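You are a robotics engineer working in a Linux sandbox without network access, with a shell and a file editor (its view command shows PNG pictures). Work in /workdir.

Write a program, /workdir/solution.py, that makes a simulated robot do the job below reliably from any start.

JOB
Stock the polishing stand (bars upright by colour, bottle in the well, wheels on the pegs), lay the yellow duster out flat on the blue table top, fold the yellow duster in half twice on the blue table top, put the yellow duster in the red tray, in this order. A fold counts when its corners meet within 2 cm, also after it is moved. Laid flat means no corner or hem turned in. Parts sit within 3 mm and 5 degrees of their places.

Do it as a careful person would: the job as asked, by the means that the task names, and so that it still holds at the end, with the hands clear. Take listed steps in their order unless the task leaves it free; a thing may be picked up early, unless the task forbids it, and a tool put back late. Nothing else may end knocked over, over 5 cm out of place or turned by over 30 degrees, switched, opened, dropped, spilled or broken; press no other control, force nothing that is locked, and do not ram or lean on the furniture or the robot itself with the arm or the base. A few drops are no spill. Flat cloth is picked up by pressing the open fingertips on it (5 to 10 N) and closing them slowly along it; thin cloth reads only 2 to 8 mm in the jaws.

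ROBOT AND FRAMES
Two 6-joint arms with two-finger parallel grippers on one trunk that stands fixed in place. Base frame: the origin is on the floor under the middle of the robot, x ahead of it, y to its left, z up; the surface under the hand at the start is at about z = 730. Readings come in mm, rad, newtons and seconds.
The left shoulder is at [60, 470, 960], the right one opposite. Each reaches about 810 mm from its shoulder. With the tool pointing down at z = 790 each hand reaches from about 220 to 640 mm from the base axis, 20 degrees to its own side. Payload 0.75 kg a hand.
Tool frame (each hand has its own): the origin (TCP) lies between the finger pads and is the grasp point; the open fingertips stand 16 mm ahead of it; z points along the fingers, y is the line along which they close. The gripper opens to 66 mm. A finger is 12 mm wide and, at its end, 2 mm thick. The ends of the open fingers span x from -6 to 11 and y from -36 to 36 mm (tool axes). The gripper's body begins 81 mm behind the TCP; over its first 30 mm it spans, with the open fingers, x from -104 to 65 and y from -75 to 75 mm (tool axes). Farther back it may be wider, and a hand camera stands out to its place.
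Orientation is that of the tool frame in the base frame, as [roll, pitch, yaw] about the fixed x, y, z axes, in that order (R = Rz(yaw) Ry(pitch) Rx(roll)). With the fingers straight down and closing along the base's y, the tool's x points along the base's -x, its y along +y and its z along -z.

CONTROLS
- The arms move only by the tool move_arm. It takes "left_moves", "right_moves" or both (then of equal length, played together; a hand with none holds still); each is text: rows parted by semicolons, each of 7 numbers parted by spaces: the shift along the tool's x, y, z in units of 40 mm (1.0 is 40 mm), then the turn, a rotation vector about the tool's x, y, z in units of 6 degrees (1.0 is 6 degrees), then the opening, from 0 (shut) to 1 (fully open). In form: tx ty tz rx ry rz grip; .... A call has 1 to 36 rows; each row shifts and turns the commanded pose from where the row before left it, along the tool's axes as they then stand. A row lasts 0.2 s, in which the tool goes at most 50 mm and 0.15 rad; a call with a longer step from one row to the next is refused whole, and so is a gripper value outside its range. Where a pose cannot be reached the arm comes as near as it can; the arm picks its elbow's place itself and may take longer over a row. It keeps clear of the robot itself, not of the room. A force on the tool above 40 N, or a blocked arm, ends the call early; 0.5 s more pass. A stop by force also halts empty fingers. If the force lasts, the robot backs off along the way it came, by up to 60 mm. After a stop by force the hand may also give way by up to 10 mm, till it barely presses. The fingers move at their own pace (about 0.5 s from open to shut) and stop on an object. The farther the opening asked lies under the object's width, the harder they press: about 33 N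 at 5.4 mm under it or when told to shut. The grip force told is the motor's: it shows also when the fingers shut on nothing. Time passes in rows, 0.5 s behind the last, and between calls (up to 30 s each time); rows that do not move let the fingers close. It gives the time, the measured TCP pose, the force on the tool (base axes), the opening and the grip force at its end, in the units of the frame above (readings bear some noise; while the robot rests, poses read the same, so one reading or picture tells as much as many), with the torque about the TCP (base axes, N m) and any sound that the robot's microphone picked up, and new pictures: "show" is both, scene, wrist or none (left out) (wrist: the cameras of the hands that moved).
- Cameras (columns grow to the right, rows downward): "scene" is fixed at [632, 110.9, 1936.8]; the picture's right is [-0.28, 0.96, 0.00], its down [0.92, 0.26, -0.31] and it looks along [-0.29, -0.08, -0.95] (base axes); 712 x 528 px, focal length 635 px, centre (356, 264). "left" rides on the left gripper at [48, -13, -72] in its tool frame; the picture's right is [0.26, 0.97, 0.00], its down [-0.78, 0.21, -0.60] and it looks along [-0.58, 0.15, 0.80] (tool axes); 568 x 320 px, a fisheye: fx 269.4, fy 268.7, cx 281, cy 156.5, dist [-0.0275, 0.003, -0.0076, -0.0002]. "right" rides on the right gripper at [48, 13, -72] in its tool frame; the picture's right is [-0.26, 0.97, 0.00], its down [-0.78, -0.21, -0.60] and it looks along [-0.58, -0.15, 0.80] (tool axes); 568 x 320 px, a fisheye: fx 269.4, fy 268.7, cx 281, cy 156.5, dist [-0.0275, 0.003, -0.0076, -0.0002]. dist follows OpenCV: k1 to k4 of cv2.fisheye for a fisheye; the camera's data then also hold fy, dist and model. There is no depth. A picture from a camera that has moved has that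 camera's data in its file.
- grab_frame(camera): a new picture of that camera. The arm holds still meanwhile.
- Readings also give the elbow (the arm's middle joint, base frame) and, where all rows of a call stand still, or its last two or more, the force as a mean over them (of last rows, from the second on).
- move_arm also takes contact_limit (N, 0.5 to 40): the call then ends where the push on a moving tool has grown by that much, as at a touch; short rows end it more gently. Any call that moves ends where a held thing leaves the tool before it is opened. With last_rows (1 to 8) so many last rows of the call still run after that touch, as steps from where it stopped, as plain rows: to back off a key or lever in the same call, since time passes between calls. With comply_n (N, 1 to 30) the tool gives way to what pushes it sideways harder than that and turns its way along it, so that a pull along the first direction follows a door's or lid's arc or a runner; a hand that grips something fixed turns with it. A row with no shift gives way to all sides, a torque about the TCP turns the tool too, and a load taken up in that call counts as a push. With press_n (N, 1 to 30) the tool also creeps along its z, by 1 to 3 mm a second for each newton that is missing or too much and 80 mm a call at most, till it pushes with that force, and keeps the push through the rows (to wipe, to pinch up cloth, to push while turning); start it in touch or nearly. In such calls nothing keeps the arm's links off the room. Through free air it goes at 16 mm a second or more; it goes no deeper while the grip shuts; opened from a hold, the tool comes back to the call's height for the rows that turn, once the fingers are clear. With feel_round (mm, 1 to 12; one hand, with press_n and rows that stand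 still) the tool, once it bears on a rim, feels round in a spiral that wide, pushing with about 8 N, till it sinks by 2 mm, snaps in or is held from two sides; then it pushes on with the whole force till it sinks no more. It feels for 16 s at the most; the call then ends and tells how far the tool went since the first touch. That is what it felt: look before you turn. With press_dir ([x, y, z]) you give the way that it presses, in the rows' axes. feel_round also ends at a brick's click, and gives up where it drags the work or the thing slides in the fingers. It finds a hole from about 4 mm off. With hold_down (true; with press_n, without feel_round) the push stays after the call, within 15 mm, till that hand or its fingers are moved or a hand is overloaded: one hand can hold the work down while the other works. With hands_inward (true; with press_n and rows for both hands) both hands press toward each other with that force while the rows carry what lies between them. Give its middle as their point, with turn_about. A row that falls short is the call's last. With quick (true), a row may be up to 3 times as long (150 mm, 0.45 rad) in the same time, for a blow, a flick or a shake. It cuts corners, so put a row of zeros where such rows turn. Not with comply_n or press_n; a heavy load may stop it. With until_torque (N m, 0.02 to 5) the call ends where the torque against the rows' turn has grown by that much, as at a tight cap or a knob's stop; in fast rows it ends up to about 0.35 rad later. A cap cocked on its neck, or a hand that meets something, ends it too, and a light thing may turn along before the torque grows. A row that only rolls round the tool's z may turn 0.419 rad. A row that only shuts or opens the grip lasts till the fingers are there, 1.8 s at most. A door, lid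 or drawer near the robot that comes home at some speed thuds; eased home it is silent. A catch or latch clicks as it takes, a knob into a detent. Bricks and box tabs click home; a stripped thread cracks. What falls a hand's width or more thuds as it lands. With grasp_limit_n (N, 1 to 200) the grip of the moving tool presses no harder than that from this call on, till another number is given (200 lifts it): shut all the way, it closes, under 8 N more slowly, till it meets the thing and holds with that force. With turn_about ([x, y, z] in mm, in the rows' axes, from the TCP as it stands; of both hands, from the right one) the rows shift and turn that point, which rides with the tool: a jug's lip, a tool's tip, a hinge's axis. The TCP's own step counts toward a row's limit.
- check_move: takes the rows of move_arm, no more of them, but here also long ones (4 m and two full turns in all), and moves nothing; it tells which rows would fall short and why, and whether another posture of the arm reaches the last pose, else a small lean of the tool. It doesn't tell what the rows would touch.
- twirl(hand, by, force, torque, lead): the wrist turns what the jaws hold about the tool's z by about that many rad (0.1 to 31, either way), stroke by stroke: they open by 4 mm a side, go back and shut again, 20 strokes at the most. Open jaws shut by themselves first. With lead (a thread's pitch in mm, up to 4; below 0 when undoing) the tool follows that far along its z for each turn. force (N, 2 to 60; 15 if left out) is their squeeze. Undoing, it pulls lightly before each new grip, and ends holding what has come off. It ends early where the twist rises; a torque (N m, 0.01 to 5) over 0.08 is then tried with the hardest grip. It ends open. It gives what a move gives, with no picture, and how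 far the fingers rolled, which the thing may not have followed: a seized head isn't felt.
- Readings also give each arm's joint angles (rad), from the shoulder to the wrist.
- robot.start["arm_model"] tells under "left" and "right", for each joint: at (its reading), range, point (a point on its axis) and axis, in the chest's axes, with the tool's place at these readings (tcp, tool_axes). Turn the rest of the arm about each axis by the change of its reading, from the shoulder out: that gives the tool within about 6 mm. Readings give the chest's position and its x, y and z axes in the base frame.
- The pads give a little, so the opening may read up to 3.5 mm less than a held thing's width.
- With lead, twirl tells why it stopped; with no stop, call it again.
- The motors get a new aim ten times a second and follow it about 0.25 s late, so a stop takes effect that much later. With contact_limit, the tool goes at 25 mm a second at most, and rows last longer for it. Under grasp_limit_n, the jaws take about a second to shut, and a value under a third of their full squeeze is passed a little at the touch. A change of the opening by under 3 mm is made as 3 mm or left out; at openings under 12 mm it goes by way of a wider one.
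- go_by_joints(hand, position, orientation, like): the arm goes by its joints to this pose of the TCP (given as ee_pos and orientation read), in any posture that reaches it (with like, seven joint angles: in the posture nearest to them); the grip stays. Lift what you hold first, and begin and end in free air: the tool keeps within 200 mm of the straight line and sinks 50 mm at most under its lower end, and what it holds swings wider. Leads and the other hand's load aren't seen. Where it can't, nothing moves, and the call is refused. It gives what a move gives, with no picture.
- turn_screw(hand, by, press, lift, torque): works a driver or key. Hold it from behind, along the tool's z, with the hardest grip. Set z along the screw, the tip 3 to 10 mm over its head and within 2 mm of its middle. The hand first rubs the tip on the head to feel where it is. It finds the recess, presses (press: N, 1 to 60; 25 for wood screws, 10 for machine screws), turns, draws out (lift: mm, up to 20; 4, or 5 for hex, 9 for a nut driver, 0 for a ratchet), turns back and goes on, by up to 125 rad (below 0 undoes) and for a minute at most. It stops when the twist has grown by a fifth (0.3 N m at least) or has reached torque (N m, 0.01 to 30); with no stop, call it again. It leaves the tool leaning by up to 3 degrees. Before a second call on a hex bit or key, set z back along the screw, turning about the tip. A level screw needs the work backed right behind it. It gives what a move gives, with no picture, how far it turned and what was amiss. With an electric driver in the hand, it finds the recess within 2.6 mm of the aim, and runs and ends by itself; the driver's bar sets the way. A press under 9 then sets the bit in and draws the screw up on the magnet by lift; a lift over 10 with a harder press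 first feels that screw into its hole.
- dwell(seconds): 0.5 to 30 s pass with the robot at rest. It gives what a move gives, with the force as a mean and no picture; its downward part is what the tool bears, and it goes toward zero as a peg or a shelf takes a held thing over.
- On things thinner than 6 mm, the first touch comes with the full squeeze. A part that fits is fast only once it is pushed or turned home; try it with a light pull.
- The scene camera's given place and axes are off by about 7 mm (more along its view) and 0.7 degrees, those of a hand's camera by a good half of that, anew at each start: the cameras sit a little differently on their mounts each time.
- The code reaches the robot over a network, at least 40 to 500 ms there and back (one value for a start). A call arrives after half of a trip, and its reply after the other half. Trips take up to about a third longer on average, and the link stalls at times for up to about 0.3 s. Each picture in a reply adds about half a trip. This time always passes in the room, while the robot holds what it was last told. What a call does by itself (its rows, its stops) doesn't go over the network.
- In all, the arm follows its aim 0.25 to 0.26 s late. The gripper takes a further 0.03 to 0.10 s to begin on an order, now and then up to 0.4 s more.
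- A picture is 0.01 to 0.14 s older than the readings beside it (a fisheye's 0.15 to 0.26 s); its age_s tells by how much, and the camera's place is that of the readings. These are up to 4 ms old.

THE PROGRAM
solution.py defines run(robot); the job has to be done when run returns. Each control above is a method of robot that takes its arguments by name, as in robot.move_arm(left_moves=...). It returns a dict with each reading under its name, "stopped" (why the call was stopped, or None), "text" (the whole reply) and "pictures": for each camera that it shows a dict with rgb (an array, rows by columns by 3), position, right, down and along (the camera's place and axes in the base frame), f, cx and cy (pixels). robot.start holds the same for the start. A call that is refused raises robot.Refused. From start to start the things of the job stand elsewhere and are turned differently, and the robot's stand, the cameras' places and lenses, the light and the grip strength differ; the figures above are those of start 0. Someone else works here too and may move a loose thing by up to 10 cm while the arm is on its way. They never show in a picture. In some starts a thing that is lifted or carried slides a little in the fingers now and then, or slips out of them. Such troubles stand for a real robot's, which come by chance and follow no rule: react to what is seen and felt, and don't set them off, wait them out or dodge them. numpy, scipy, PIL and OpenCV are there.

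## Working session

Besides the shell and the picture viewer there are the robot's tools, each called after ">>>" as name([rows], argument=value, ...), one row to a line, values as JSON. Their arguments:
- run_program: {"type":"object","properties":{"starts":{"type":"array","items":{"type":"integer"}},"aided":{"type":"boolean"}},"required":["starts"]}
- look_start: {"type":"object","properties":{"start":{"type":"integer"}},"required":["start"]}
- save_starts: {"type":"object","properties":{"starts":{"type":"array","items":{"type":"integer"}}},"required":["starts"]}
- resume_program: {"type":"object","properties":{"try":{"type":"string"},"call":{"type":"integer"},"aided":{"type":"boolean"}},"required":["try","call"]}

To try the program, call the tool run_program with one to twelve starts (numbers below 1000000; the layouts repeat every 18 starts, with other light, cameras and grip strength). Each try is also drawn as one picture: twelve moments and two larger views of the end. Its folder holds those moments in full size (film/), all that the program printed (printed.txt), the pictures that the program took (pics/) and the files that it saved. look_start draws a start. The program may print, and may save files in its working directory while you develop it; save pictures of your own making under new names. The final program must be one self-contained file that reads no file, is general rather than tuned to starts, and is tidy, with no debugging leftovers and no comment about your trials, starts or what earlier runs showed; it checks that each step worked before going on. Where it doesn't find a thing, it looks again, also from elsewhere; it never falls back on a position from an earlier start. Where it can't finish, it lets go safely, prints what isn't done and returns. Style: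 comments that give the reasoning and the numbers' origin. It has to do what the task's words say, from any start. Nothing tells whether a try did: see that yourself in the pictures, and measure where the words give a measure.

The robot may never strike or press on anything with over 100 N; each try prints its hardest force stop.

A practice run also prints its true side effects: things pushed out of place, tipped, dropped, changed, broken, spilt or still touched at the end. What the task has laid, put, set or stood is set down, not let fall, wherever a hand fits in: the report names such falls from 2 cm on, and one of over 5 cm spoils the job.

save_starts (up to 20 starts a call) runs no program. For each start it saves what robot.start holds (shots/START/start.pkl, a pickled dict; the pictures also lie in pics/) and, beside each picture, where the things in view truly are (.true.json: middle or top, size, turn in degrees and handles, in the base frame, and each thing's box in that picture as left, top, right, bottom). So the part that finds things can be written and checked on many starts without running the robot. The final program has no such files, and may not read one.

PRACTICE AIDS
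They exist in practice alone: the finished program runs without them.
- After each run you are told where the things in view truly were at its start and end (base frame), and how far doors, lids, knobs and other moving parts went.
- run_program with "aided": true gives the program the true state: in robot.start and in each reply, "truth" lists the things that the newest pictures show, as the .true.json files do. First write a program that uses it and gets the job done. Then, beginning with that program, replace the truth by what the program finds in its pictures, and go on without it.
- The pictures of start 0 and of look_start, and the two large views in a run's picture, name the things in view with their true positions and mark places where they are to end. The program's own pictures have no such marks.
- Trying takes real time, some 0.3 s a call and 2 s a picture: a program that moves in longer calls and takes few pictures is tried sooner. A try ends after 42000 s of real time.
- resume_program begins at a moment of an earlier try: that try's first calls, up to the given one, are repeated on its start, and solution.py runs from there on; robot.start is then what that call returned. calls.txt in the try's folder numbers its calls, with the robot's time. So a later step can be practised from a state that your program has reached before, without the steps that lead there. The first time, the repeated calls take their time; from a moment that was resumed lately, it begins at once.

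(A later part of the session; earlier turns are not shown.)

```bash
cd /workdir && cat src/40_parts.py src/50_stock.py
```

```text
# ---------------------------------------------------------------- finding the parts

def lathed(*profile):
    return np.vstack([ring(radius, z, 20) for radius, z in profile])


# Each kind about its middle, own z up as it is to stand. `coloured` leaves out the bottle's white cap.
SHAPES = {"bar": box_points(-11, 11, -17, 17, -36, 36),
          "bottle": lathed((16, -40), (16, 12), (9, 40)),
          "wheel": lathed((25, -9), (25, 9))}
COLOURED = dict(SHAPES, bottle=lathed((16, -40), (16, 12), (14, 19), (9, 26)))
TRAY_HALF, TRAY_RIM, TRAY_FLOOR = 105.0, 25.0, 4.0
TRAY = box_points(-TRAY_HALF, TRAY_HALF, -TRAY_HALF, TRAY_HALF, 0, TRAY_RIM)
KINDS = {"blue": "bar", "green": "bar", "brown": "bar", "red": "bottle", "grey": "wheel"}
# The ways a kind can rest on the table: upright first, then as it may lie after a fall.
ON_SIDE = rot_y(np.pi / 2)
STANCES = {"bar": [np.eye(3), ON_SIDE, ON_SIDE @ rot_z(np.pi / 2)], "bottle": [np.eye(3), ON_SIDE],
           "wheel": [np.eye(3)]}


def resting(kind, x, y, yaw=0.0, stance=np.eye(3)):
    return Pose(at((x, y), -(SHAPES[kind] @ stance[2]).min()), rot_z(yaw) @ stance)


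def drum_edges(radius, low, high, eye, rims):
    """The two sides of a cylinder about z, and what shows from `eye` of the rims at these heights."""
    edges = []
    for z in rims:
        rim = edge_ring((0, 0, z), radius, ANY, -1, int(2.5 * radius))
        end_shows = eye[2] > high if z == high else eye[2] < low
        edges.append(rim[end_shows | (np.sum(rim[:, 3:6] * (eye - rim[:, :3]), 1) > 0)])
    if norm(eye[:2]) > 1.3 * radius:
        for side in (-1, 1):
            out = rot_z(np.arctan2(eye[1], eye[0]) + side * np.arccos(radius / norm(eye[:2])))[:, 0]
            edges.append(edge_line(radius * out + low * UP, radius * out + high * UP, out, ANY, 2.0))
    return edges


def part_edges(kind, eye):
    """The edges of a part that show from `eye`, in its own frame."""
    if kind == "wheel":
        face = 9.0 * np.sign(eye[2])
        return np.vstack(drum_edges(25.0, -9, 9, eye, (-9, 9)) + [edge_ring((0, 0, face), 5.5, ANY, 1, 24)])
    if kind == "bottle":
        return np.vstack(drum_edges(16.0, -40, 12, eye, [-40]) + drum_edges(8.7, 27, 40, eye, [40]))
    half, edges = np.diag(SHAPES[kind].max(0)), []
    for k, a, b in itertools.product(range(3), (-1, 1), (-1, 1)):
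        faces = a * half[k - 1], b * half[k - 2]
        if any((eye - face) @ face > 0 for face in faces):
            edges.append(edge_line(sum(faces) - half[k], sum(faces) + half[k], unit(faces[0]), ANY, 2.0))
    return np.vstack(edges)


def sharpened(view, kind, pose_of, spread, reaches=(5, 3, 2)):
    """The pose pose_of(x) at which a part's edges lie on the picture's, and the share of them that do."""
    x, hits, sought = fit_edges(view, lambda eye: part_edges(kind, eye.p), lambda x: pose_of(x).inv() * view.pose,
                                spread, reaches)
    return pose_of(x), hits / max(sought, 30)


class Part:
    def __init__(self, colour, pose, match=1.0):
        self.colour, self.kind, self.pose, self.match = colour, KINDS[colour], pose, match

    @property
    def upright(self):
        return abs(self.pose.R[2, 2]) > 0.9

    @property
    def points(self):
        return self.pose(SHAPES[self.kind])


class Outline:
    """The free border of a patch of colour, to which the outline of a convex body is fitted."""

    def __init__(self, view, blob):
        self.view, self.blob = view, blob
        contours = cv2.findContours(blob.astype(np.uint8), cv2.RETR_EXTERNAL, cv2.CHAIN_APPROX_NONE)[0]
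        border = np.vstack(contours)[:, 0]
        border = border[view.shows(border) & grown(view.clear, -2)[border[:, 1], border[:, 0]]]
        # Outlines are convex in a pinhole picture, so work in one that looks straight at the patch.
        ahead = view.lens.rays(mask_pixels(blob).mean(0))
        across = unit(np.cross((0, 1, 0), ahead))
        self.axes = np.c_[across, np.cross(ahead, across), ahead]
        self.border = self.flat(view.lens.rays(border[::max(1, len(border) // 120)]))

    def flat(self, camera_points):
        X = camera_points @ self.axes
        return X[:, :2] / np.maximum(X[:, 2:], 1e-3) * self.view.lens.focal[0]

    def misses(self, points):
        """Pixels by which the border lies outside the body's outline."""
        flat = self.flat(self.view.pose.inv()(points))
        hull = flat[cv2.convexHull(flat.astype(np.float32), returnPoints=False)[:, 0]]
        sides = unit(np.roll(hull, -1, 0) - hull)
        normals = np.c_[sides[:, 1], -sides[:, 0]]
        return (self.border @ normals.T - np.sum(normals * hull, 1)).max(1) + 1.0    # colour ends a pixel early

    def fit(self, shape, pose_of, spread):
        """The pose pose_of(x) that fits best. A last unknown takes up how generously the patch was cut."""
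        spread = np.r_[spread, 1.5]
        x = np.zeros(len(spread))
        for scale in (6.0, 1.2):
            x = least_squares(lambda v: np.r_[softened(self.misses(pose_of(v[:-1])(shape)) + v[-1], scale),
                                              2 * v / spread], x, x_scale=spread, max_nfev=15).x
        return pose_of(x[:-1])

    def match(self, points):
        """The overlap of patch and body, as a part of what either covers in the clear."""
        body, blob = self.view.silhouette(points), grown(self.blob, 1)
        return np.sum(body & blob & self.view.clear) / max(1, np.sum((body | blob) & self.view.clear))


def part_in(view, blob, colour):
    """The resting part that explains a patch best, or None."""
    kind, outline, found = KINDS[colour], Outline(view, blob), []
    if len(outline.border) < 12:
        return None
    for stance in STANCES[kind]:
        lying = stance[2, 2] < 0.5
        x, y, _ = view.lift(mask_pixels(blob).mean(0), resting(kind, 0, 0, 0, stance).p[2] - TABLE_Z)
        yaws = np.arange(0, 180, 45) if kind == "bar" else np.arange(0, 360, 60) if lying else [0]
        for yaw in np.radians(yaws):
            pose = outline.fit(COLOURED[kind], lambda v: resting(kind, x + v[0], y + v[1], yaw + v[2], stance),
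                               (30, 30, 1.0))
            # A part counts as fallen only where that explains its patch clearly better.
            found.append(Part(colour, pose, outline.match(pose(COLOURED[kind])) - 0.05 * lying))
        if max(part.match for part in found) > 0.86:
            break
    part = max(found, key=lambda part: part.match)
    rough = part.pose
    part.pose = sharpened(view, kind, lambda v: rough.moved((v[0], v[1], 0), v[2] * UP), (4, 4, 0.3), (3, 2, 2))[0]
    return part


def tracked(view, part):
    """The part where a picture has it, if that is close to its known place. It need not show whole."""
    pose, share = sharpened(view, part.kind, lambda v: part.pose.moved((v[0], v[1], 0), v[2] * UP),
                            (3, 3, 0.05), (10, 6, 3, 2))
    body = view.silhouette(pose(COLOURED[part.kind])) & view.clear
    coloured = view.painted(part.colour)[body].sum() / max(body.sum(), 200)
    note("tracked", part.colour, share, coloured, pose.p - part.pose.p)
    return Part(part.colour, pose, share) if min(share, coloured) > 0.3 and share + coloured > 1.05 else None


def patches(view, colour, region):
    """Patches of a part's colour with holes and notches filled, each with its area in mm2."""
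    mask = view.painted(colour) & region
    if colour == "grey":
        mask &= view.light > 0.8 * np.median(view.light[region & view.clear])
    for blob in blobs(grown(grown(mask, -1), 1), 40):
        pixels = mask_pixels(blob)
        filled = cv2.fillConvexPoly(blob.astype(np.uint8), cv2.convexHull(pixels.astype(np.int32)), 1) > 0
        distance = norm(view.lift(pixels.mean(0), 20) - view.pose.p)
        yield filled, filled.sum() * (distance / view.lens.focal[0]) ** 2


class Finder(World):
    """Keeps track of the loose parts."""

    def __init__(self, robot):
        super().__init__(robot)
        self.loose, self.seated, self.tray, self.heap = [], [], None, np.zeros((0, 3))

    def find_tray(self, view):
        """The tray is the one large red thing on the table. True if it is found."""
        for blob, area in patches(view, "red", self.over_table(view.spots(), 10)):
            if area > 15000:
                outline, (x, y, _) = Outline(view, blob), view.lift(mask_pixels(blob).mean(0), 10)
                fits = [outline.fit(TRAY, lambda v: on_table(x + v[0], y + v[1], yaw + v[2]), (40, 40, 1.0))
                        for yaw in (0.0, 45 * DEG)]
                best = max(fits, key=lambda pose: outline.match(pose(TRAY)))
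                if outline.match(best(TRAY)) > 0.85:
                    self.tray = on_table(*best.p[:2], wrap(best.yaw, np.pi / 2))
                    return True
        return False

    def on_stand(self, points, margin=0.0):
        return (np.abs(self.stand.inv()(points)[..., :2]) < np.add(PLATE_HALF, margin)).all(-1)

    def parts_seen(self, view):
        region = self.over_table(view.spots(), 10) | self.over_table(view.spots(80), 10)
        stand = view.silhouette(self.stand(box_points(*STAND_BOX)))
        for body in [part.points for part in self.seated] + [self.tray(TRAY)]:
            region &= ~grown(view.silhouette(body), 3)
        region &= ~grown(grown(view.painted("yellow"), -1), 4)      # the duster's shaded folds look brown
        seen = []
        for colour, kind in KINDS.items():
            found = []
            for blob, area in patches(view, colour, region & ~grown(stand, 2) if kind == "wheel" else region):
                # From a bar's end face (750 mm2) to its broadside (2900), less what may be hidden.
                part = part_in(view, blob, colour) if 450 < area < 5000 else None
                if part and part.match > 0.62 and self.over_table(part.pose.p, -5):
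                    found.append(part)
            found.sort(key=lambda part: -part.match)
            seen += found[:len(PEGS) if kind == "wheel" else 1]
        return seen

    def notice(self, view):
        """Bring the loose parts up to date with a picture. Returns those that it shows."""
        def plain(part):
            shown = view.shows(view.project(part.points)).mean()
            return shown > 0.7 and norm(part.pose.p - view.pose.p) < 380 if view.arm else shown > 0.55

        def same(a, b):
            return a.colour == b.colour and (a.kind != "wheel" or norm(a.pose.p - b.pose.p) < 40)

        def gone(part):
            return plain(part) and not view.painted(part.colour)[view.silhouette(part.points)].mean() > 0.25

        seen = [part for part in self.parts_seen(view) if plain(part)]
        if view.arm is None:
            self.heap = view.lift(mask_pixels(grown(view.painted("yellow"), -1))[::10], 10)
        self.loose = seen + [old for old in self.loose if not any(same(old, new) for new in seen) and not gone(old)]
        return seen
# ---------------------------------------------------------------- stocking the stand

SYMMETRIES = {"bar": [np.eye(3), np.diag([-1, -1, 1]), np.diag([1, -1, -1]), np.diag([-1, 1, -1])],
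              "bottle": [rot_z(k * 15 * DEG) for k in range(24)]}
SYMMETRIES["wheel"] = SYMMETRIES["bottle"]
# N. The plastic bottle gets a light grip; a wheel needs a firm one, or the peg's top tips it in the jaws.
SQUEEZE = {"bar": 28.0, "bottle": 20.0, "wheel": 40.0}


class Grip:
    """A way to hold a kind of part: `tool` is the tool's pose in the part's frame."""

    def __init__(self, kind, heading, lean):
        # The fingers cross the part's axis at `cross` and end `beyond` it: high on a bar and clear of
        # the rack, on the bottle's straight side, and with 3 mm to spare under them on a wheel.
        cross, beyond = {"bar": (23.0, 12.0), "bottle": (2.0, 12.0), "wheel": (1.5, 5.5)}[kind]
        if lean < -40 * DEG:
            beyond = 5.0                # these grips are for a fallen part, which lies low
        R = hand_turn(heading, lean)
        self.tool = Pose(cross * UP + R @ (-TIP_X, 0, beyond - TIP), R)
        self.width = np.ptp(SHAPES[kind] @ R[:, 1])
        self.opening = min(FULL_OPEN, self.width + 16)
        self.square = abs(np.sin(2 * heading)) < 0.1


# Leaning forward lengthens the reach. A fallen part is stood up by leaning from +42 to -48 degrees.
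LEANS = np.radians([0, 8, 16, 24, 31, 37, 42, 46, 50, -12, -24, -36, -48, -90])
# Where a bar's faces can't be got at, it is taken across a diagonal and moved into the open.
DIAGONAL = np.arctan2(11, 17)
GRIPS = {kind: [Grip(kind, heading, lean) for lean in LEANS for heading in headings]
         for kind, headings in (("bar", (0, np.pi / 2, DIAGONAL, -DIAGONAL)), ("bottle", [0]), ("wheel", [0]))}


def hovering(tool, height):
    """The tool drawn back along the fingers till their tips are so high over the table."""
    tips = tool((TIP_X, 0, TIP))[2] - TABLE_Z
    return tool.backed(max(0.0, height - tips) / -tool.R[2, 2])


class Seat:
    """A part's place. `rim` is how far over it the part meets the pocket, well or peg."""

    def __init__(self, colour, pose, rim=0.0):
        self.colour, self.pose, self.rim = colour, pose, rim


class Stocker(Pilot):

    def seats(self):
        """Bars, bottle, wheels. The far seats come first, so that no filled one is in the hand's way."""
        def seat(colour, xy, top):
            return Seat(colour, self.stand * Pose((*xy, PLATE_TOP - SHAPES[KINDS[colour]][:, 2].min())), top - PLATE_TOP)

        def far_first(seats):
            return sorted(seats, key=lambda seat: -norm(seat.pose.p - self.right.shoulder))

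        order = max(itertools.permutations(range(3)), key=lambda order: self.tag_votes[range(3), order].sum())
        return (far_first([seat(BAR_COLOURS[k], pocket, RACK_TOP) for k, pocket in zip(order, POCKETS)])
                + [seat("red", WELL, RACK_TOP)] + far_first([seat("grey", peg, PEG_TOP) for peg in PEGS]))

    def merit(self, arm, tool, opening, underside, columns):
        """How well a hand fits at a pose, and the gap that it leaves to other things; None if it can't be there."""
        if abs(tool.R[2, 1]) > 0.2 or tool.R[2, 2] > -0.55 or arm.room(tool) < 0:
            return None
        hover = hovering(tool, FLIGHT)
        room = min(arm.room(pose) for pose in (tool, hover, tool.raised(FLIGHT)))
        points = hand_points(opening)
        if room < 0 or tool(points)[:, 2].min() < underside + 2 or tool(HAND_BODY)[:, 2].min() < underside + 12:
            return None
        gap = min(columns.clearance(pose(points)) for pose in (tool, tool.toward(hover, 0.5), hover))
        q = arm.solve(tool)
        lean = np.arccos(min(1.0, -tool.R[2, 2]))
        return min(gap, 14) + 30 * min(room, 0.2) - 7 * lean - 2 * abs(q[3]) - 1.5 * abs(q[5]), gap

    def holds(self, part, pose, spare, least):
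        """For each arm and grip, the best tool pose at a part's pose, with a gap of at least `least`."""
        columns, best = self.obstacles(part), {}
        underside = pose(SHAPES[part.kind])[:, 2].min()
        for arm, grip, turn in itertools.product(self.arms, GRIPS[part.kind], SYMMETRIES[part.kind]):
            tool = pose * Pose(R=turn) * grip.tool
            merit = self.merit(arm, tool, min(grip.width + spare, FULL_OPEN), underside, columns)
            if merit and merit[1] >= least and merit[0] > best.get((arm, grip), (-99,))[0]:
                best[arm, grip] = merit[0], tool
        return best

    def free_spots(self, part):
        """Places on the table where a part can be set down to be taken anew, the roomiest nearby first."""
        columns, spots = self.obstacles(part), []
        for x, y in itertools.product(range(-190, 120, 40), range(-440, 200, 40)):
            spot = self.table((x, y, 0))
            gap = min(columns.clearance(spot[None]), norm(self.heap - spot).min(initial=999))
            if gap > 55 and not self.on_stand(spot, 45) and norm(spot - self.tray.p) > TRAY_HALF:
                spots.append((min(gap, 110) - 0.08 * norm(spot - part.pose.p), spot[:2]))
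        return [spot for _, spot in sorted(spots, key=lambda pair: -pair[0])[:14]]

    def plan(self, part, seat):
        """The next carry on the way to the seat: arm, grip, the tool's pose at both ends, and the goal."""
        def carry(picks, puts, goal):
            common = [key for key in picks if key in puts and (key[1].square or goal is not seat)]
            if common:
                key = max(common, key=lambda key: picks[key][0] + puts[key][0] + 30 * key[1].square)
                return (*key, picks[key][1], puts[key][1], goal)
            return None

        for least in (7.0, 2.0):
            picks, finals = self.holds(part, part.pose, 16, least), self.holds(part, seat.pose, 8, least)
            if carry(picks, finals, seat):
                return carry(picks, finals, seat)
            # No one grip suits both ends: go by way of a free spot, turning the part or standing it up.
            yaws = self.stand.yaw + np.radians((0, 90, 45, 135) if part.kind == "bar" else [0])
            spots = self.free_spots(part) if picks and finals else []
            for spot, yaw in itertools.product(spots, yaws):
                stop = Seat(part.colour, resting(part.kind, *spot, yaw))
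                between = self.holds(part, stop.pose, 16, 10.0)
                if carry(between, finals, seat) and carry(picks, between, stop):
                    return carry(picks, between, stop)
            for spot, yaw in itertools.product([] if part.upright else spots[:5], np.radians(range(0, 360, 45))):
                stop = Seat(part.colour, Pose(at(spot, part.pose.p[2] - TABLE_Z), rot_z(yaw) @ part.pose.R))
                between = self.holds(part, stop.pose, 16, 10.0)
                if carry(between, self.holds(part, resting(part.kind, *spot), 16, 10.0), stop) and \
                        carry(picks, between, stop):
                    return carry(picks, between, stop)
        return None

    def search(self, colour):
        """Look for loose parts of a colour: from above, then with the hands out of the way, then with them."""
        def found():
            return [part for part in self.loose if part.colour == colour]

        self.notice(self.look())
        if not found():
            self.park()
            self.notice(self.look())
        for y, x in itertools.product(range(-400, 401, 160), (-150, 60)):
            if found():
                break
            spot = self.table((x, y, 0))
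            arm = min(self.arms, key=lambda arm: norm(arm.shoulder - spot))
            for yaw, lean in ((0, 0), (0, 25), (70, 0), (-70, 0), (130, 0), (-130, 0)):
                pose = self.viewpoint(arm, spot, np.arctan2(*(spot - arm.shoulder)[1::-1]) + yaw * DEG, lean * DEG, 200)
                if pose:
                    self.park(self.other(arm))
                    self.fly(arm, pose, opening=FULL_OPEN)
                    self.notice(self.look(arm))
                    break
        return found()

    def pick(self, arm, part, grip, tool):
        """Take a part. Returns it as last seen, or None if it isn't where the plan had it or isn't gripped."""
        self.park(self.other(arm))
        top = part.points[:, 2].max() - TABLE_Z
        self.fly(arm, hovering(tool, FLIGHT + 10), opening=FULL_OPEN)
        for height in (top + 14, 0):
            view = self.look(arm)
            near = [new for new in (self.notice(view) if height else []) if new.colour == part.colour
                    and norm(new.pose.p - part.pose.p) < 15]
            seen = near[0] if near else tracked(view, part)
            turns = [rotvec(seen.pose.R @ turn @ part.pose.R.T) for turn in SYMMETRIES[part.kind]] if seen else [UP]
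            turn = min(turns, key=norm) * (part.kind == "bar" or not part.upright)
            self.loose = [other for other in self.loose if other is not part and other is not seen] + [seen] * bool(seen)
            if not seen or norm(turn) > 15 * DEG:
                note("pick: not seen or turned", part.colour, turn)
                self.go(arm, hovering(tool, FLIGHT + 10))
                return None
            note("pick: seen", part.colour, seen.match, seen.pose.p - part.pose.p, turn[2] / DEG)
            turn = rot_z(turn[2])
            tool, part = Pose(seen.pose.p + turn @ (tool.p - part.pose.p), turn @ tool.R), seen
            if height:
                self.go(arm, hovering(tool, height), speed=15, opening=grip.opening)
        self.go(arm, tool.backed(8), speed=10)
        self.go(arm, tool, speed=5)
        self.hold_still({arm: 0}, 2, grasp_limit_n=SQUEEZE[part.kind])
        note("pick: shut", arm.width, grip.width, arm.pose.p - tool.p)
        if not (-7 if grip.square else -25) < arm.width - grip.width < 2.5:
            self.hold_still({arm: grip.opening})
            self.go(arm, hovering(tool, FLIGHT + 10), speed=15)
            return None
        return part

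    def held_pose(self, view, part, held):
        """Where the part sits in the tool frame, given where it last sat; None if the picture doesn't tell.

        Between the jaws it can slide along the tool's x and z, and turn about y.
        """
        hand = view.arm.pose

        def slid(start):
            return lambda v: hand * Pose(v[:3], rot(v[3:])) * start

        def spread(mm, degrees):
            return mm, 0.7, mm, 0.7 * DEG, degrees * DEG, 0.7 * DEG

        starts = [held] + [Pose((x, 0, z), rot_y(turn * DEG)) * held
                           for x, z, turn in ((0, 5, 0), (0, 10, 0), (5, 3, 0), (-5, 3, 0), (0, 2, 10), (0, 2, -10))]
        near = grown(view.silhouette(hand(held(SHAPES[part.kind]))), 50)
        for blob, _ in itertools.islice(patches(view, part.colour, near), 0 if part.kind == "wheel" else 1):
            starts.insert(1, hand.inv() * Outline(view, blob).fit(COLOURED[part.kind], slid(held), spread(8, 10)))
        best = None, 0.4
        for start in starts:
            pose, share = sharpened(view, part.kind, slid(start), spread(3, 2), (7, 4, 2, 2))
            if share > best[1] + 0.05:
                best = hand.inv() * pose, share
            if best[1] > 0.7:
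                break
        note("held", best[1], best[0] and (best[0].p - held.p, rotvec(best[0].R @ held.R.T) / DEG))
        return best[0]

    def stand_shift(self, view, hidden):
        """What carries the stand from its calibrated place to where this picture has it."""
        for body in [hidden] + [part.points for part in self.seated + self.loose]:
            view.cover(body, 4)
        guess = self.seen_from(view, "stand")
        x, hits, sought = fit_edges(view, STAND_EDGES, lambda x: guess.moved(x[:3], x[3:]),
                                    [2.0] * 3 + [0.3 * DEG] * 3, (6, 4, 2, 2))
        note("stand shift", hits, sought, x[:3], x[3:] / DEG)
        if hits < max(25, 0.5 * sought):
            return Pose()
        return view.pose * guess.moved(x[:3], x[3:]).inv() * self.stand.inv()

    def lower(self, arm, tool, rim):
        """Take the held part down to where the tool is at `tool`. True if it gets there."""
        def over():
            return arm.pose.p[2] - tool.p[2]

        def aside():
            return norm((arm.pose.p - tool.p)[:2])

        # Each call starts from the measured pose, so short steps take out the joints' lag. They all
        # go down: after a step up the shoulder would stick while the wrist swings the part outward.
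        self.go(arm, tool.raised(rim + 15), speed=10)
        while over() > rim + 4.5 and arm.width > 10:
            before = over()
            if self.play({arm: [tool.raised(before - 4.0)]}) or (over() > before - 0.3 and arm.force[2] > 20):
                return False
        note("entry", arm.pose.p - tool.raised(rim).p)
        if aside() > 5 or arm.width < 10:
            return False
        self.press(arm, 4, over())
        if over() > rim - 6 > 0 and aside() < 4 and arm.width > 10:
            self.hold_still({arm: 0}, 3, press_n=5, press_dir=list(arm.aim_R.T @ -UP), feel_round=4)
            note("felt", arm.pose.p - tool.p)
        if 2.5 < over() < max(rim - 6, 10) and arm.width > 10:
            self.press(arm, 10, over())
        note("down", arm.pose.p - tool.p)
        return over() < max(5.0, 0.3 * rim) and aside() < 6 and arm.width > 10

    def refuge(self, arm, part, held):
        """A place to set the held part down: upright in a free spot, else back where it came from."""
        columns = self.obstacles()
        for spot, yaw in itertools.product(self.free_spots(part), np.radians(range(0, 360, 30))):
            pose = resting(part.kind, *spot, yaw)
            merit = self.merit(arm, pose * held.inv(), FULL_OPEN, TABLE_Z, columns)
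            if merit and merit[1] > 5 and arm.room(pose * held.inv()) > 0.05:
                return Seat(part.colour, pose)
        return Seat(part.colour, part.pose)

    def put(self, arm, part, grip, tool, seat):
        """Carry the part just gripped to a seat and leave it there. False if it has to be found anew."""
        held, aim = grip.tool.inv(), tool * grip.tool.inv()
        shape = SHAPES[part.kind]
        held = Pose(arm.pose.inv()(part.pose.p) * (1, 0, 1), held.R)
        self.loose = [other for other in self.loose if other is not part]
        # Straight up, unless something stands so close that the part is better drawn out along the fingers.
        here, columns = arm.pose, self.obstacles()
        gaps = [columns.clearance(pose(held(shape))) for pose in (here.raised(30), here.backed(30))]
        self.go(arm, here.raised(FLIGHT) if gaps[0] > min(8.0, gaps[1]) else here.backed(FLIGHT), speed=20)
        for tries_left in range(5, -1, -1):
            # A part that has turned in the jaws may have put its seat out of reach.
            if tries_left == 1 or arm.room(aim * held.inv()) < -0.04:
                seat = self.refuge(arm, part, held)
                aim = seat.pose
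            # From back along the fingers the camera has both the part and the stand in view.
            tool = aim * held.inv()
            if arm.width > 10:
                self.fly(arm, tool.backed((seat.rim + 32) / -tool.R[2, 2]), held(shape))
            if arm.width < 10:
                note("dropped")
                self.hold_still({arm: FULL_OPEN})
                self.park(arm)
                return False
            view = self.look(arm)
            held = self.held_pose(view, part, held) or held
            shift = self.stand_shift(view, arm.pose(held(shape))) if seat.rim else Pose()
            tool = shift * aim * held.inv()
            if tries_left and arm.room(aim * held.inv()) < -0.04:
                continue
            self.go(arm, Pose(at(tool.p, arm.pose.p[2] - TABLE_Z), tool.R), speed=15)
            if self.lower(arm, tool, seat.rim) or not tries_left:
                break
            self.go(arm, tool.raised(seat.rim + 32), speed=10)
        self.hold_still({arm: min(FULL_OPEN, grip.width + (8 if seat.rim else 16))}, 2)
        self.go(arm, hovering(tool, aim(shape)[:, 2].max() - TABLE_Z + 20), speed=10)
        self.go(arm, hovering(tool, FLIGHT + 10), opening=FULL_OPEN)
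        placed = Part(part.colour, aim)
        if seat.rim and tracked(self.look(arm), Part(part.colour, shift * aim)):
            self.seated.append(placed)
            return True
        if not seat.rim:
            self.loose.append(placed)
        return False

    def fill(self, seat):
        for _ in range(10):
            plans = [(part, self.plan(part, seat)) for part in self.search(seat.colour)]
            plans = [(part, plan) for part, plan in plans if plan]
            if not plans:
                continue
            part, (arm, grip, pick, put, goal) = max(plans, key=lambda pair: pair[1][4] is seat)
            note("PLAN", part.colour, part.pose.p, arm.name, "lean", np.arccos(-pick.R[2, 2]) / DEG, "width", grip.width, "direct", goal is seat)
            part = self.pick(arm, part, grip, pick)
            if part and self.put(arm, part, grip, put, goal):
                return
        raise Failed("a %s is not in the stand" % KINDS[seat.colour])

    def stock(self):
        if not any(self.find_tray(self.look()) for _ in range(3)):
            raise Failed("the tray was not found")
        for seat in self.seats():
            self.fill(seat)
        self.park()
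```

```bash
cd /workdir && python3 dev/lg.py 022 . 170; python3 dev/sv.py 5 1.3 022:all; cat dev/sv.py dev/raw.py dev/lg.py
```

```text
== 022_start4
0 resumed /workdir/runs/021_start4/ck274.pkl 0.82
275 start [[445,103,8],[437,106,3],[436,113,2],[442,126,1]] sides [10,7,14,24] top 43 open 0.26
275 RECT [[442,253],[295,244],[305,96],[452,106]] [147 148. 147 148. ] 14 146
275 CHECKPOINT 
285 pressed left [ 1. -1. 4.] [-2. 2.2 10] lean 0.00
286 pinched left [ 1.8 -0.6 3.9] [-3. 2.5 8.9] 3.70
287 pinched! [[446,109,10],[439,109,3],[437,116,3],[443,128,1]] sides [10,7,14,21] top 46 open 0.24
290 hung! [[485,290,36],[446,169,1],[392,178,8],[467,242,1]] sides [132,55,99,62] top 176 open 0.19
292 laid [[496,358,14],[472,276,4],[407,240,11],[482,301,20]] sides [86,75,97,59] top 47 open 0.33
296 tray [[496,356,14],[473,276,4],[407,240,12],[482,301,20]] sides [84,76,97,57] top 47 open 0.34
296 RECT [[435,496],[316,317],[440,235],[558,414]] [214 148 214 148] 53 169
296 CHECKPOINT 
296 {(1,0): 83,(2,1): 75,(3,0): 57,(3,1): 27}
"""python3 dev/sv.py cols res run:num,num|all|tag=a,b ... : top-view crops (scene), true corners marked; tags come from out.txt"""
import sys,re; sys.path.insert(0,'/workdir/dev')
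from off import *
def topview(v,res=1.2,h=2,marks=True):
    tx,ty=v.d['given']['table'][:2]
    xs=np.arange(190,620,res); ys=np.arange(ty-210,ty+250,res)
    P=np.stack([*np.meshgrid(xs,ys,indexing='ij'),np.full((len(xs),len(ys)),730.+h)],-1)
    px=v.project(P).astype(np.float32)
    im=cv2.remap(v.rgb.astype(np.uint8),px[...,0],px[...,1],cv2.INTER_CUBIC)
    if marks:
        for t in v.truth or []:
            if t['name']=='yellow duster':
                for k,c in enumerate(t['own_corners']):
                    q=v.lift(v.project(np.array(c)),h); u=(int((q[1]-ys[0])/res),int((q[0]-xs[0])/res))
                    cv2.circle(im,u,2,(255,0,255),-1); cv2.putText(im,'%d:%d'%(k,c[2]-730),(u[0]+4,u[1]-3),0,.35,(255,0,255),1)
    return im
if __name__=='__main__':
    ims=[];labels=[]
    for a in sys.argv[3:]:
        run,nums=a.split(':')
        for d in sorted(glob.glob('/workdir/runs/%s'%run) or glob.glob('/workdir/runs/%s*'%run)):
            if nums.startswith('tag='):
                ns=[int(l[1:].split()[0]) for l in open(d+'/out.txt') if re.search(r'\] (%s)\S* CLOTH'%nums[4:].replace(',','|'),l)]
                have=[int(f[-7:-4]) for f in glob.glob(d+'/v*.pkl')]
                fs=[d+'/v%03d.pkl'%max(h for h in have if h<=n) for n in ns]
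            else: fs=sorted(glob.glob(d+'/v*.pkl')) if nums=='all' else [d+'/v%03d.pkl'%int(n) for n in nums.split(',')]
            for f in fs:
                v=load(f); labels.append(d.split('start')[-1]+' '+f[-7:-4]); res=float(sys.argv[2])
                ims.append(topview(v,res) if v.name=='scene' else cv2.resize(img(v),None,fx=460/res/568,fy=460/res/568,interpolation=cv2.INTER_AREA))
    show(ims,int(sys.argv[1]),1,labels)
"""python3 dev/raw.py cols scale run:nums : raw pictures (scene cropped round the cloth)"""
import sys; sys.path.insert(0,'/workdir/dev')
from off import *
ims=[];labels=[]
for a in sys.argv[3:]:
    run,nums=a.split(':'); d=glob.glob('/workdir/runs/%s*'%run)[0]
    fs=sorted(glob.glob(d+'/v*.pkl')) if nums=='all' else [d+'/v%03d.pkl'%int(n) for n in nums.split(',')]
    for f in fs:
        v=load(f); labels.append(run+' '+f[-7:-4]); im=img(v)
        for t in v.truth or []:
            if t['name']=='yellow duster':
                for k,c in enumerate(t['own_corners']):
                    u=v.project(np.array(c)); dots(im,u,r=2); cv2.putText(im,str(k),(int(u[0])+4,int(u[1])-3),0,.4,(255,0,255),1)
        if v.name=='scene':
            tx,ty=v.d['given']['table'][:2]; u=v.project(np.array([380,ty,800.])).astype(int)
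            x0=int(np.clip(u[0]-190,0,712-380)); y0=int(np.clip(u[1]-107,0,528-214)); im=cv2.resize(im[y0:y0+214,x0:x0+380],(568,320),interpolation=cv2.INTER_CUBIC)
        ims.append(im)
show(ims,int(sys.argv[1]),float(sys.argv[2]),labels)
"""python3 dev/lg.py run [pattern] : compact cloth log"""
import sys,glob,re
for d in sorted(glob.glob('/workdir/runs/%s*'%sys.argv[1])):
    L=open(d+'/out.txt').read().split('\n'); k=[i for i,l in enumerate(L) if 'STOCKED' in l]
    print('==',d.split('/')[-1])
    for l in L[(k[0] if k else 0):]:
        if len(sys.argv)>2 and not re.search(sys.argv[2],l): continue
        l=re.sub(r'^\[(\d+) \S+ \S+\]',r'\1',l); l=re.sub(r'(\d)\.0(?=[,\]])',r'\1',l).replace(', ',',').replace('CLOTH ','')
        l=re.sub(r'(\d\d\.)\d+',lambda m:m.group(1)[:-1],l); l=re.sub(r' +',' ',l)
        print(l[:int(sys.argv[3]) if len(sys.argv)>3 else 150])
```

View /workdir/v/a.png

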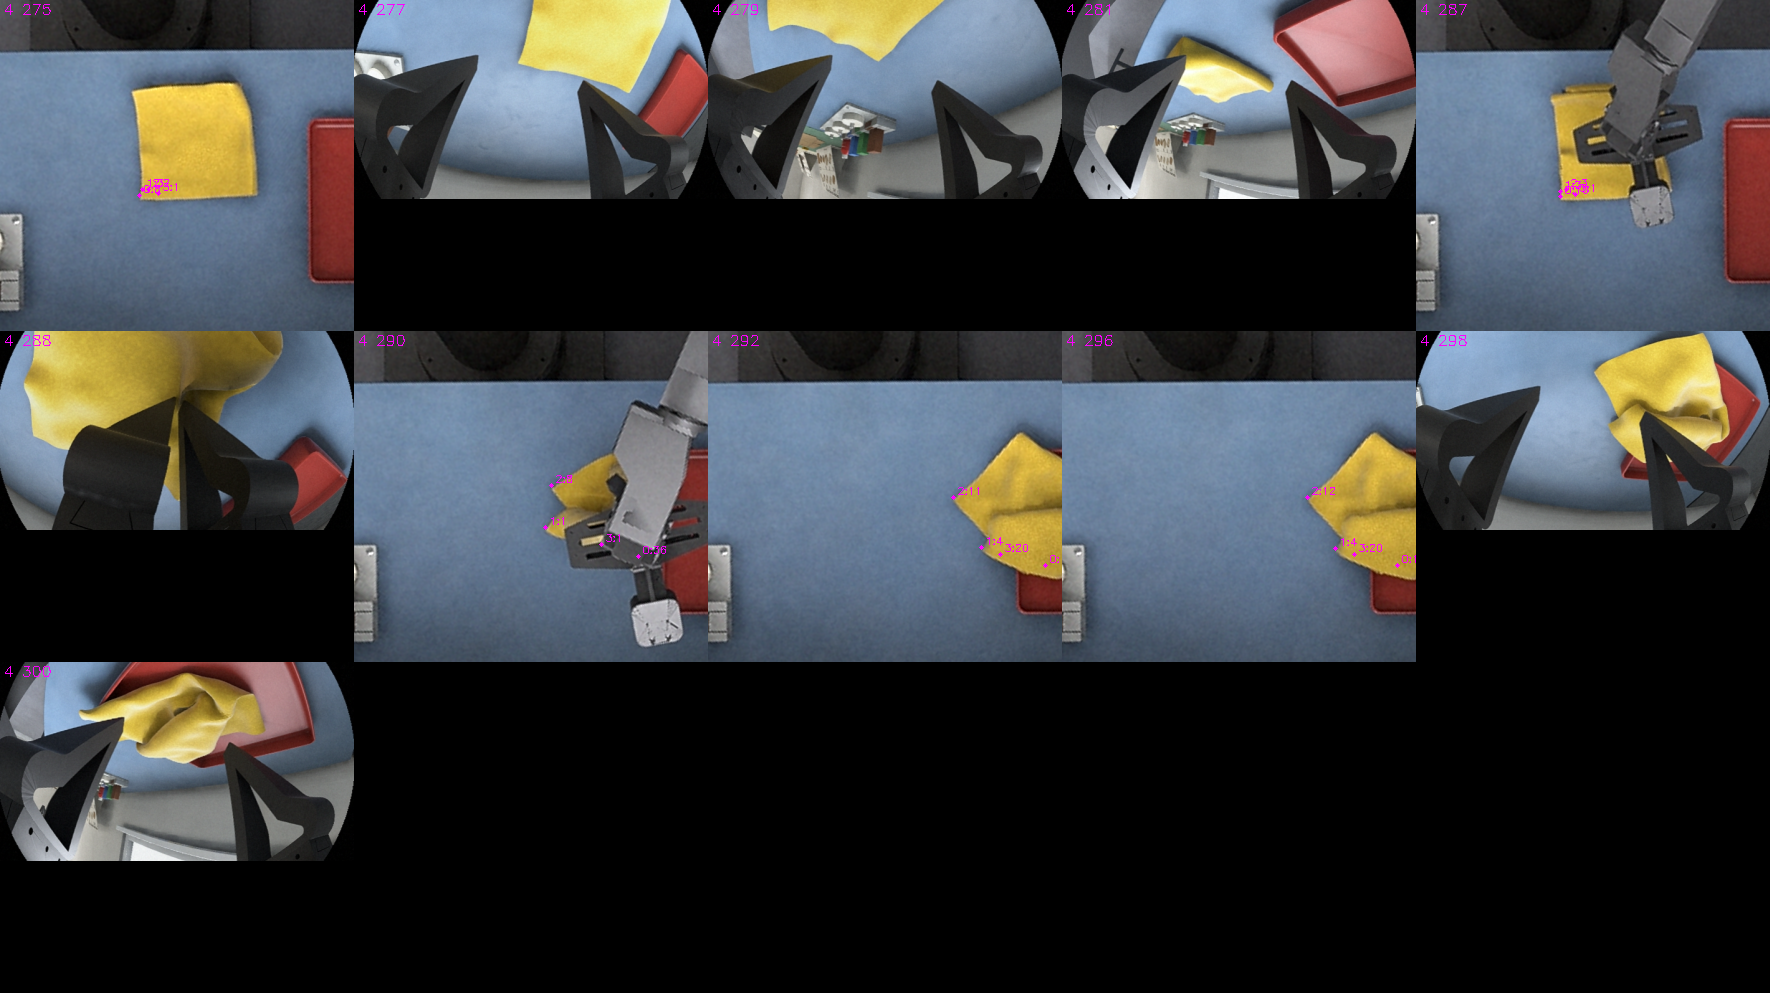

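```bash
cd /workdir
cat > dev/main_e4.py <<'E'
def run(robot):
    w = restore(Spreader, robot, resumed(robot))
    try:
        cloth, c = report(w, 'start'); q = quad(cloth); arm = w.left
        u = unit(q[2] - q[1]); v = np.array([-u[1], u[0]])
        span, inside = 60., 32.
        pose = w.pinch_pose(arm, (q[1] + q[2]) / 2 + (span / 2 - inside) * v, np.arctan2(u[1], u[0]), 6 * DEG); heads = {arm: attitude(pose)[0]}
        w.pinch(arm, pose, shift=np.r_[-span / 2 * v, 0] * 0.9, SPAN=span); cloth_truth(w, 'pinched!'); w.look(arm)
        p = tips(arm)[:2]; end = w.tray.p[:2] + 50 * v; L, run_ = 122, 150
        w.carry({arm: [at(p - 20 * v, 100), at(p - 40 * v, 180), at(end - run_ * v, 180)]}, speed=15, headings=heads); cloth_truth(w, 'hung!')
        sweep = run_ - L + 25
        st = [(20, L + 35), (sweep, L - 15), (sweep + 0.62 * (run_ - sweep), 0.55 * L), (run_ - 18, 30), (run_, 14)]
        w.carry({arm: [at(end + (s - run_) * v, h) for s, h in st]}, speed=15, headings=heads); cloth_truth(w, 'laid')
        w.let_go(arm); w.park()
        cloth, c = report(w, 'tray'); note(gaps(c), w.tray.p); q = quad(cloth)
        peek(w, arm, q.mean(0), -60, 30)
    except Exception:
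        note(traceback.format_exc())
E
./b.sh main_e4
```

```text
(no output)
```

>>> resume_program(try="021_start4", call=274, aided=true)

```text
start 4: the program ran to its end; ended at 625 s after 18 calls; force stops 0; side effects: none; picture: runs/023_start4/film.png
truly, at the start (base frame, mm): compound bar middle [313.0, -194.0, 766.0], turned -53.0 degrees; compound bar middle [411.0, -243.0, 766.0], turned 65.0 degrees; compound bar middle [345.0, 22.0, 766.0], turned -35.0 degrees; felt wheel middle [321.0, -43.0, 739.0], turned -92.0 degrees; felt wheel middle [394.0, -142.0, 739.0], turned 127.0 degrees; felt wheel middle [308.0, -267.0, 739.0], turned -152.0 degrees; polish bottle middle [435.0, -299.0, 770.0], turned -135.0 degrees; yellow duster middle [404.0, 155.0, 745.0], its own corners [[432.0, 129.0, 731.0], [417.0, 13.0, 736.0], [339.0, 176.0, 763.0], [452.0, 263.0, 731.0]], 30% lying open; blue table top top [493.0, 130.0, 730.0], turned 90.0 degrees; red tray top [450.0, 425.0, 734.0], turned 90.0 degrees; red tray middle [450.0, 425.0, 742.0], turned -90.0 degrees
truly, at the end (base frame, mm): compound bar middle [562.0, -92.0, 774.0], turned 90.0 degrees; compound bar middle [562.0, -152.0, 774.0], turned -89.0 degrees; compound bar middle [563.0, -211.0, 774.0], turned -89.0 degrees; felt wheel middle [501.0, -180.0, 747.0], turned -134.0 degrees; felt wheel middle [500.0, -264.0, 747.0], turned 91.0 degrees; felt wheel middle [500.0, -96.0, 747.0], turned -168.0 degrees; polish bottle middle [561.0, -280.0, 778.0], turned -92.0 degrees; yellow duster middle [445.0, 425.0, 743.0], its own corners [[522.0, 351.0, 744.0], [515.0, 356.0, 738.0], [515.0, 365.0, 739.0], [515.0, 376.0, 735.0]], 25% lying open; blue table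 top top [493.0, 130.0, 730.0], turned 90.0 degrees; red tray top [450.0, 425.0, 734.0], turned 90.0 degrees; red tray middle [450.0, 425.0, 742.0], turned -90.0 degrees; brown spares box left lid wing middle [332.0, -635.0, 731.0], turned to 0.0 degrees (shut 90.0, open 0.0); brown spares box left back ear middle [322.0, -745.0, 731.0], turned to 0.0 degrees (shut 90.0, open 0.0); brown spares box lid middle [428.0, -638.0, 731.0], turned to 0.0 degrees (shut 90.0, open 0.0); brown spares box lid flap middle [428.0, -537.0, 731.0], turned to 0.0 degrees (shut 90.0, open 0.0); brown spares box back wall middle [428.0, -745.0, 731.0], turned to -0.0 degrees (shut 90.0, open 0.0)
truly, parts that move: brown spares box left lid wing turns from 90 (shut) to 0 (open) degrees: 0 at the start, 0 to 0 on the way, 0 at the end; brown spares box left back ear turns from 90 (shut) to 0 (open) degrees: 0 at the start, 0 to 0 on the way, 0 at the end; brown spares box lid turns from 90 (shut) to 0 (open) degrees: 0 at the start, 0 to 0 on the way, 0 at the end; brown spares box back wall turns from 90 (shut) to 0 (open) degrees: -0 at the start, -0 to -0 on the way, -0 at the end; brown spares box lid flap turns from 90 (shut) to 0 (open) degrees: 0 at the start, 0 to 0 on the way, 0 at the end; brown spares box right lid wing turns from 90 (shut) to 0 (open) degrees: 0 at the start, 0 to 0 on the way, 0 at the end; brown spares box left side turns from 90 (shut) to 0 (open) degrees: 0 at the start, 0 to 0 on the way, 0 at the end
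```

```bash
cd /workdir && sed -i 's/xs=np.arange(190,620,res); ys=np.arange(ty-210,ty+250,res)/xs=np.arange(190,620,res); ys=np.arange(ty-210,ty+250,res)+float(os.environ.get("DY",0))/; s/^import sys,re;/import sys,re,os;/' dev/sv.py && python3 dev/lg.py 023 . 170; DY=170 python3 dev/sv.py 4 1.3 023:all
```

```text
== 023_start4
0 resumed /workdir/runs/021_start4/ck274.pkl 0.82
275 start [[445,103,8],[437,106,3],[436,113,2],[442,126,1]] sides [10,7,14,24] top 43 open 0.26
275 RECT [[442,253],[295,244],[305,96],[452,106]] [147 148. 147 148. ] 14 146
275 CHECKPOINT 
279 pressed left [ 0.1 -1.2 3.7] [-4.6 3.2 10] lean 0.00
280 pinched left [ 5.8 -24 4.6] [-3.7 3.9 7.5] 3.70
281 pinched! [[450,100,9],[443,101,3],[441,108,3],[448,121,1]] sides [9,7,15,23] top 32 open 0.24
284 hung! [[532,305,55],[521,313,52],[523,313,57],[523,334,54]] sides [14,5,21,30] top 197 open 0.09
286 laid [[521,352,14],[514,357,8],[515,365,9],[514,376,5]] sides [10,8,12,27] top 41 open 0.23
290 tray [[522,351,14],[515,356,8],[515,365,9],[515,376,5]] sides [10,9,12,27] top 43 open 0.25
290 RECT [[513,500],[366,487],[379,343],[526,357]] [148 144 148 144] 10 146
290 CHECKPOINT 
290 {(1,0): 9,(2,0): 16,(2,1): 9,(3,0): 26,(3,1): 20,(3,2): 11} [451. 425 730. ]
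```

View /workdir/v/a.png

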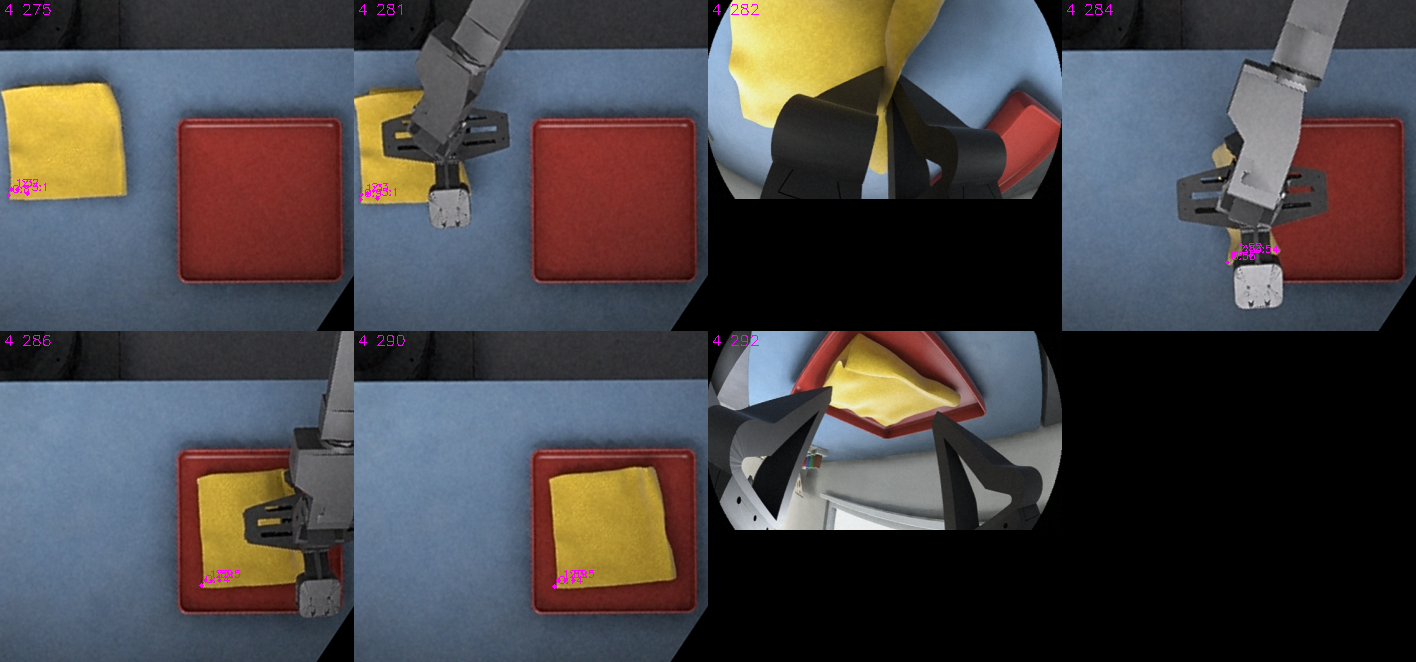

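```bash
cd /workdir
python3 dev/lg.py 021 . 170;  python3 dev/lg.py 020 . 170 | head -30; python3 dev/sv.py 5 1.3 021:all
```

```text
== 021_start4
0 resumed /workdir/runs/020_start4/ck240.pkl 0.75
241 start [[539,-41,6],[250,-35,6],[251,248,18],[540,253,1]] sides [289,283,290,294] top 18 open 0.98
241 RECT [[542,259],[254,255],[258,-39],[546,-35]] [288 293 288 293] 5.92 290
241 CHECKPOINT 
241 quad [[257,-36],[250,250],[542,254],[545,-37]]
245 pressed left [ 2.4 -2.2 2.2] [-3.3 2.6 11. ] lean 0.00
246 pinched left [ 3.5 -2.5 2.2] [-3. 2.2 9.4] 2.60
250 pressed right [ 3.4 2. -0.3] [-7. -8.1 9.8] lean 0.00
251 pinched right [ 4.2 3.8 -0.2] [2.5 2. 8.8] 3.00
252 pinched! [[527,-43,4],[268,-33,5],[273,256,17],[528,251,1]] sides [259,289,256,294] top 18 open 0.88
254 hung! [[493,-36,18],[472,-32,19],[471,256,24],[483,251,21]] sides [21,288,13,287] top 167 open 0.11
256 laid [[421,-47,9],[419,-39,3],[424,253,1],[430,247,1]] sides [10,292,8,294] top 34 open 0.49
260 fold1 [[422,-47,9],[419,-39,3],[424,253,1],[431,247,1]] sides [10,292,9,294] top 17 open 0.50
260 RECT [[290,256],[286,-40],[432,-42],[436,254]] [296 145 296 145] 9.04 207
260 CHECKPOINT 
260 {(1,0): 9,(3,2): 9}
260 quad [[281,-38],[288,255],[433,251],[427,-45]]
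264 pressed left [ 0.2 -2.5 3.3] [-1.7 2.5 10] lean 0.00
265 pinched left [ 1.4 -4. 3.3] [-2.8 3.6 8.7] 3.70
266 pinched! [[424,-36,10],[423,-31,3],[455,216,1],[460,208,1]] sides [9,249,9,247] top 41 open 0.45
268 hung! [[438,45,24],[430,51,23],[431,50,30],[425,73,31]] sides [10,7,24,32] top 169 open 0.09
270 laid [[444,104,9],[436,106,4],[435,114,3],[441,126,1]] sides [10,8,14,24] top 44 open 0.25
274 fold2 [[445,103,8],[437,106,3],[436,113,2],[442,126,1]] sides [10,7,14,24] top 43 open 0.26
274 RECT [[442,253],[295,244],[305,96],[452,106]] [147 148. 147 148. ] 14 146
274 CHECKPOINT 
274 {(1,0): 9,(2,0): 13,(2,1): 7,(3,0): 23,(3,1): 21,(3,2): 14}
== 020_start4
0 resumed /workdir/runs/019_start4/ck218.pkl 0.53
219 start [[508,-26,14],[288,-11,5],[301,277,14],[478,198,2]] sides [221,288,194,226] top 24 open 0.80
219 RECT [[294,275],[292,-14],[541,-16],[544,273]] [289 249 289 249] 43 263
219 CHECKPOINT 
219 TRIAL 27 36 0
223 pressed left [-0.1 0. 2.3] [-2.1 2.3 11] lean 0.00
224 pinched left [ 0.4 -0.2 2.4] [-1.8 1.9 9.9] 3.70
228 pressed right [ 1.9 2.1 -0.6] [-3.3 -6.2 11] lean 0.00
229 pinched right [ 1.7 3.1 -0.5] [-3.7 -7.8 9.4] 3.00
231 tauten 241 253 [14 -8.6 4.5]
232 sheet [[584,-16,31],[541,-10,288],[559,251,309],[558,269,32]] sides [261,262,278,286] top 310 open 0.13
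234 laid [[538,-41,6],[257,-29,22],[264,245,21],[540,253,1]] sides [282,274,277,294] top 22 open 0.94
240 result [[539,-41,6],[250,-35,6],[251,248,18],[540,253,1]] sides [289,283,290,294] top 18 open 0.98
240 RECT [[542,259],[254,255],[258,-39],[546,-35]] [288 293 288 293] 6.02 290
240 CHECKPOINT 
240 TRIAL 27 36 1
244 pressed left [-2.4 0.8 4.4] [-1.6 1.5 10] lean -20
245 pinched left [-2.5 -0.3 4.5] [-1.8 2.3 8.5] 3.70
249 pressed right [-0.6 0.1 1.1] [ -5.2 -10. 10] lean -20
250 pinched right [-4.1 3.9 1.1] [ 2.9 6.4 10] 4.10
252 tauten 235 246 [15 -8.7 4.8]
253 sheet [[577,-49,74],[568,-2,276],[551,247,308],[575,238,49]] sides [208,252,260,288] top 319 open 0.11
255 laid [[525,-53,12],[264,-28,1],[277,238,26],[541,237,1]] sides [262,267,265,291] top 27 open 0.88
265 result [[525,-53,11],[247,-35,1],[254,249,18],[540,238,1]] sides [279,285,287,292] top 18 open 0.97
265 RECT [[254,254],[244,-40],[533,-50],[544,244]] [294 289 294 289] 9.25 290
265 CHECKPOINT 
265 TRIAL 20 26 0
269 pressed left [-0.5 0.2 4.3] [-1.4 0.8 10] lean -20
270 pinched left [-1. -0.6 4.5] [-0.5 1.6 9.5] 3.00
```

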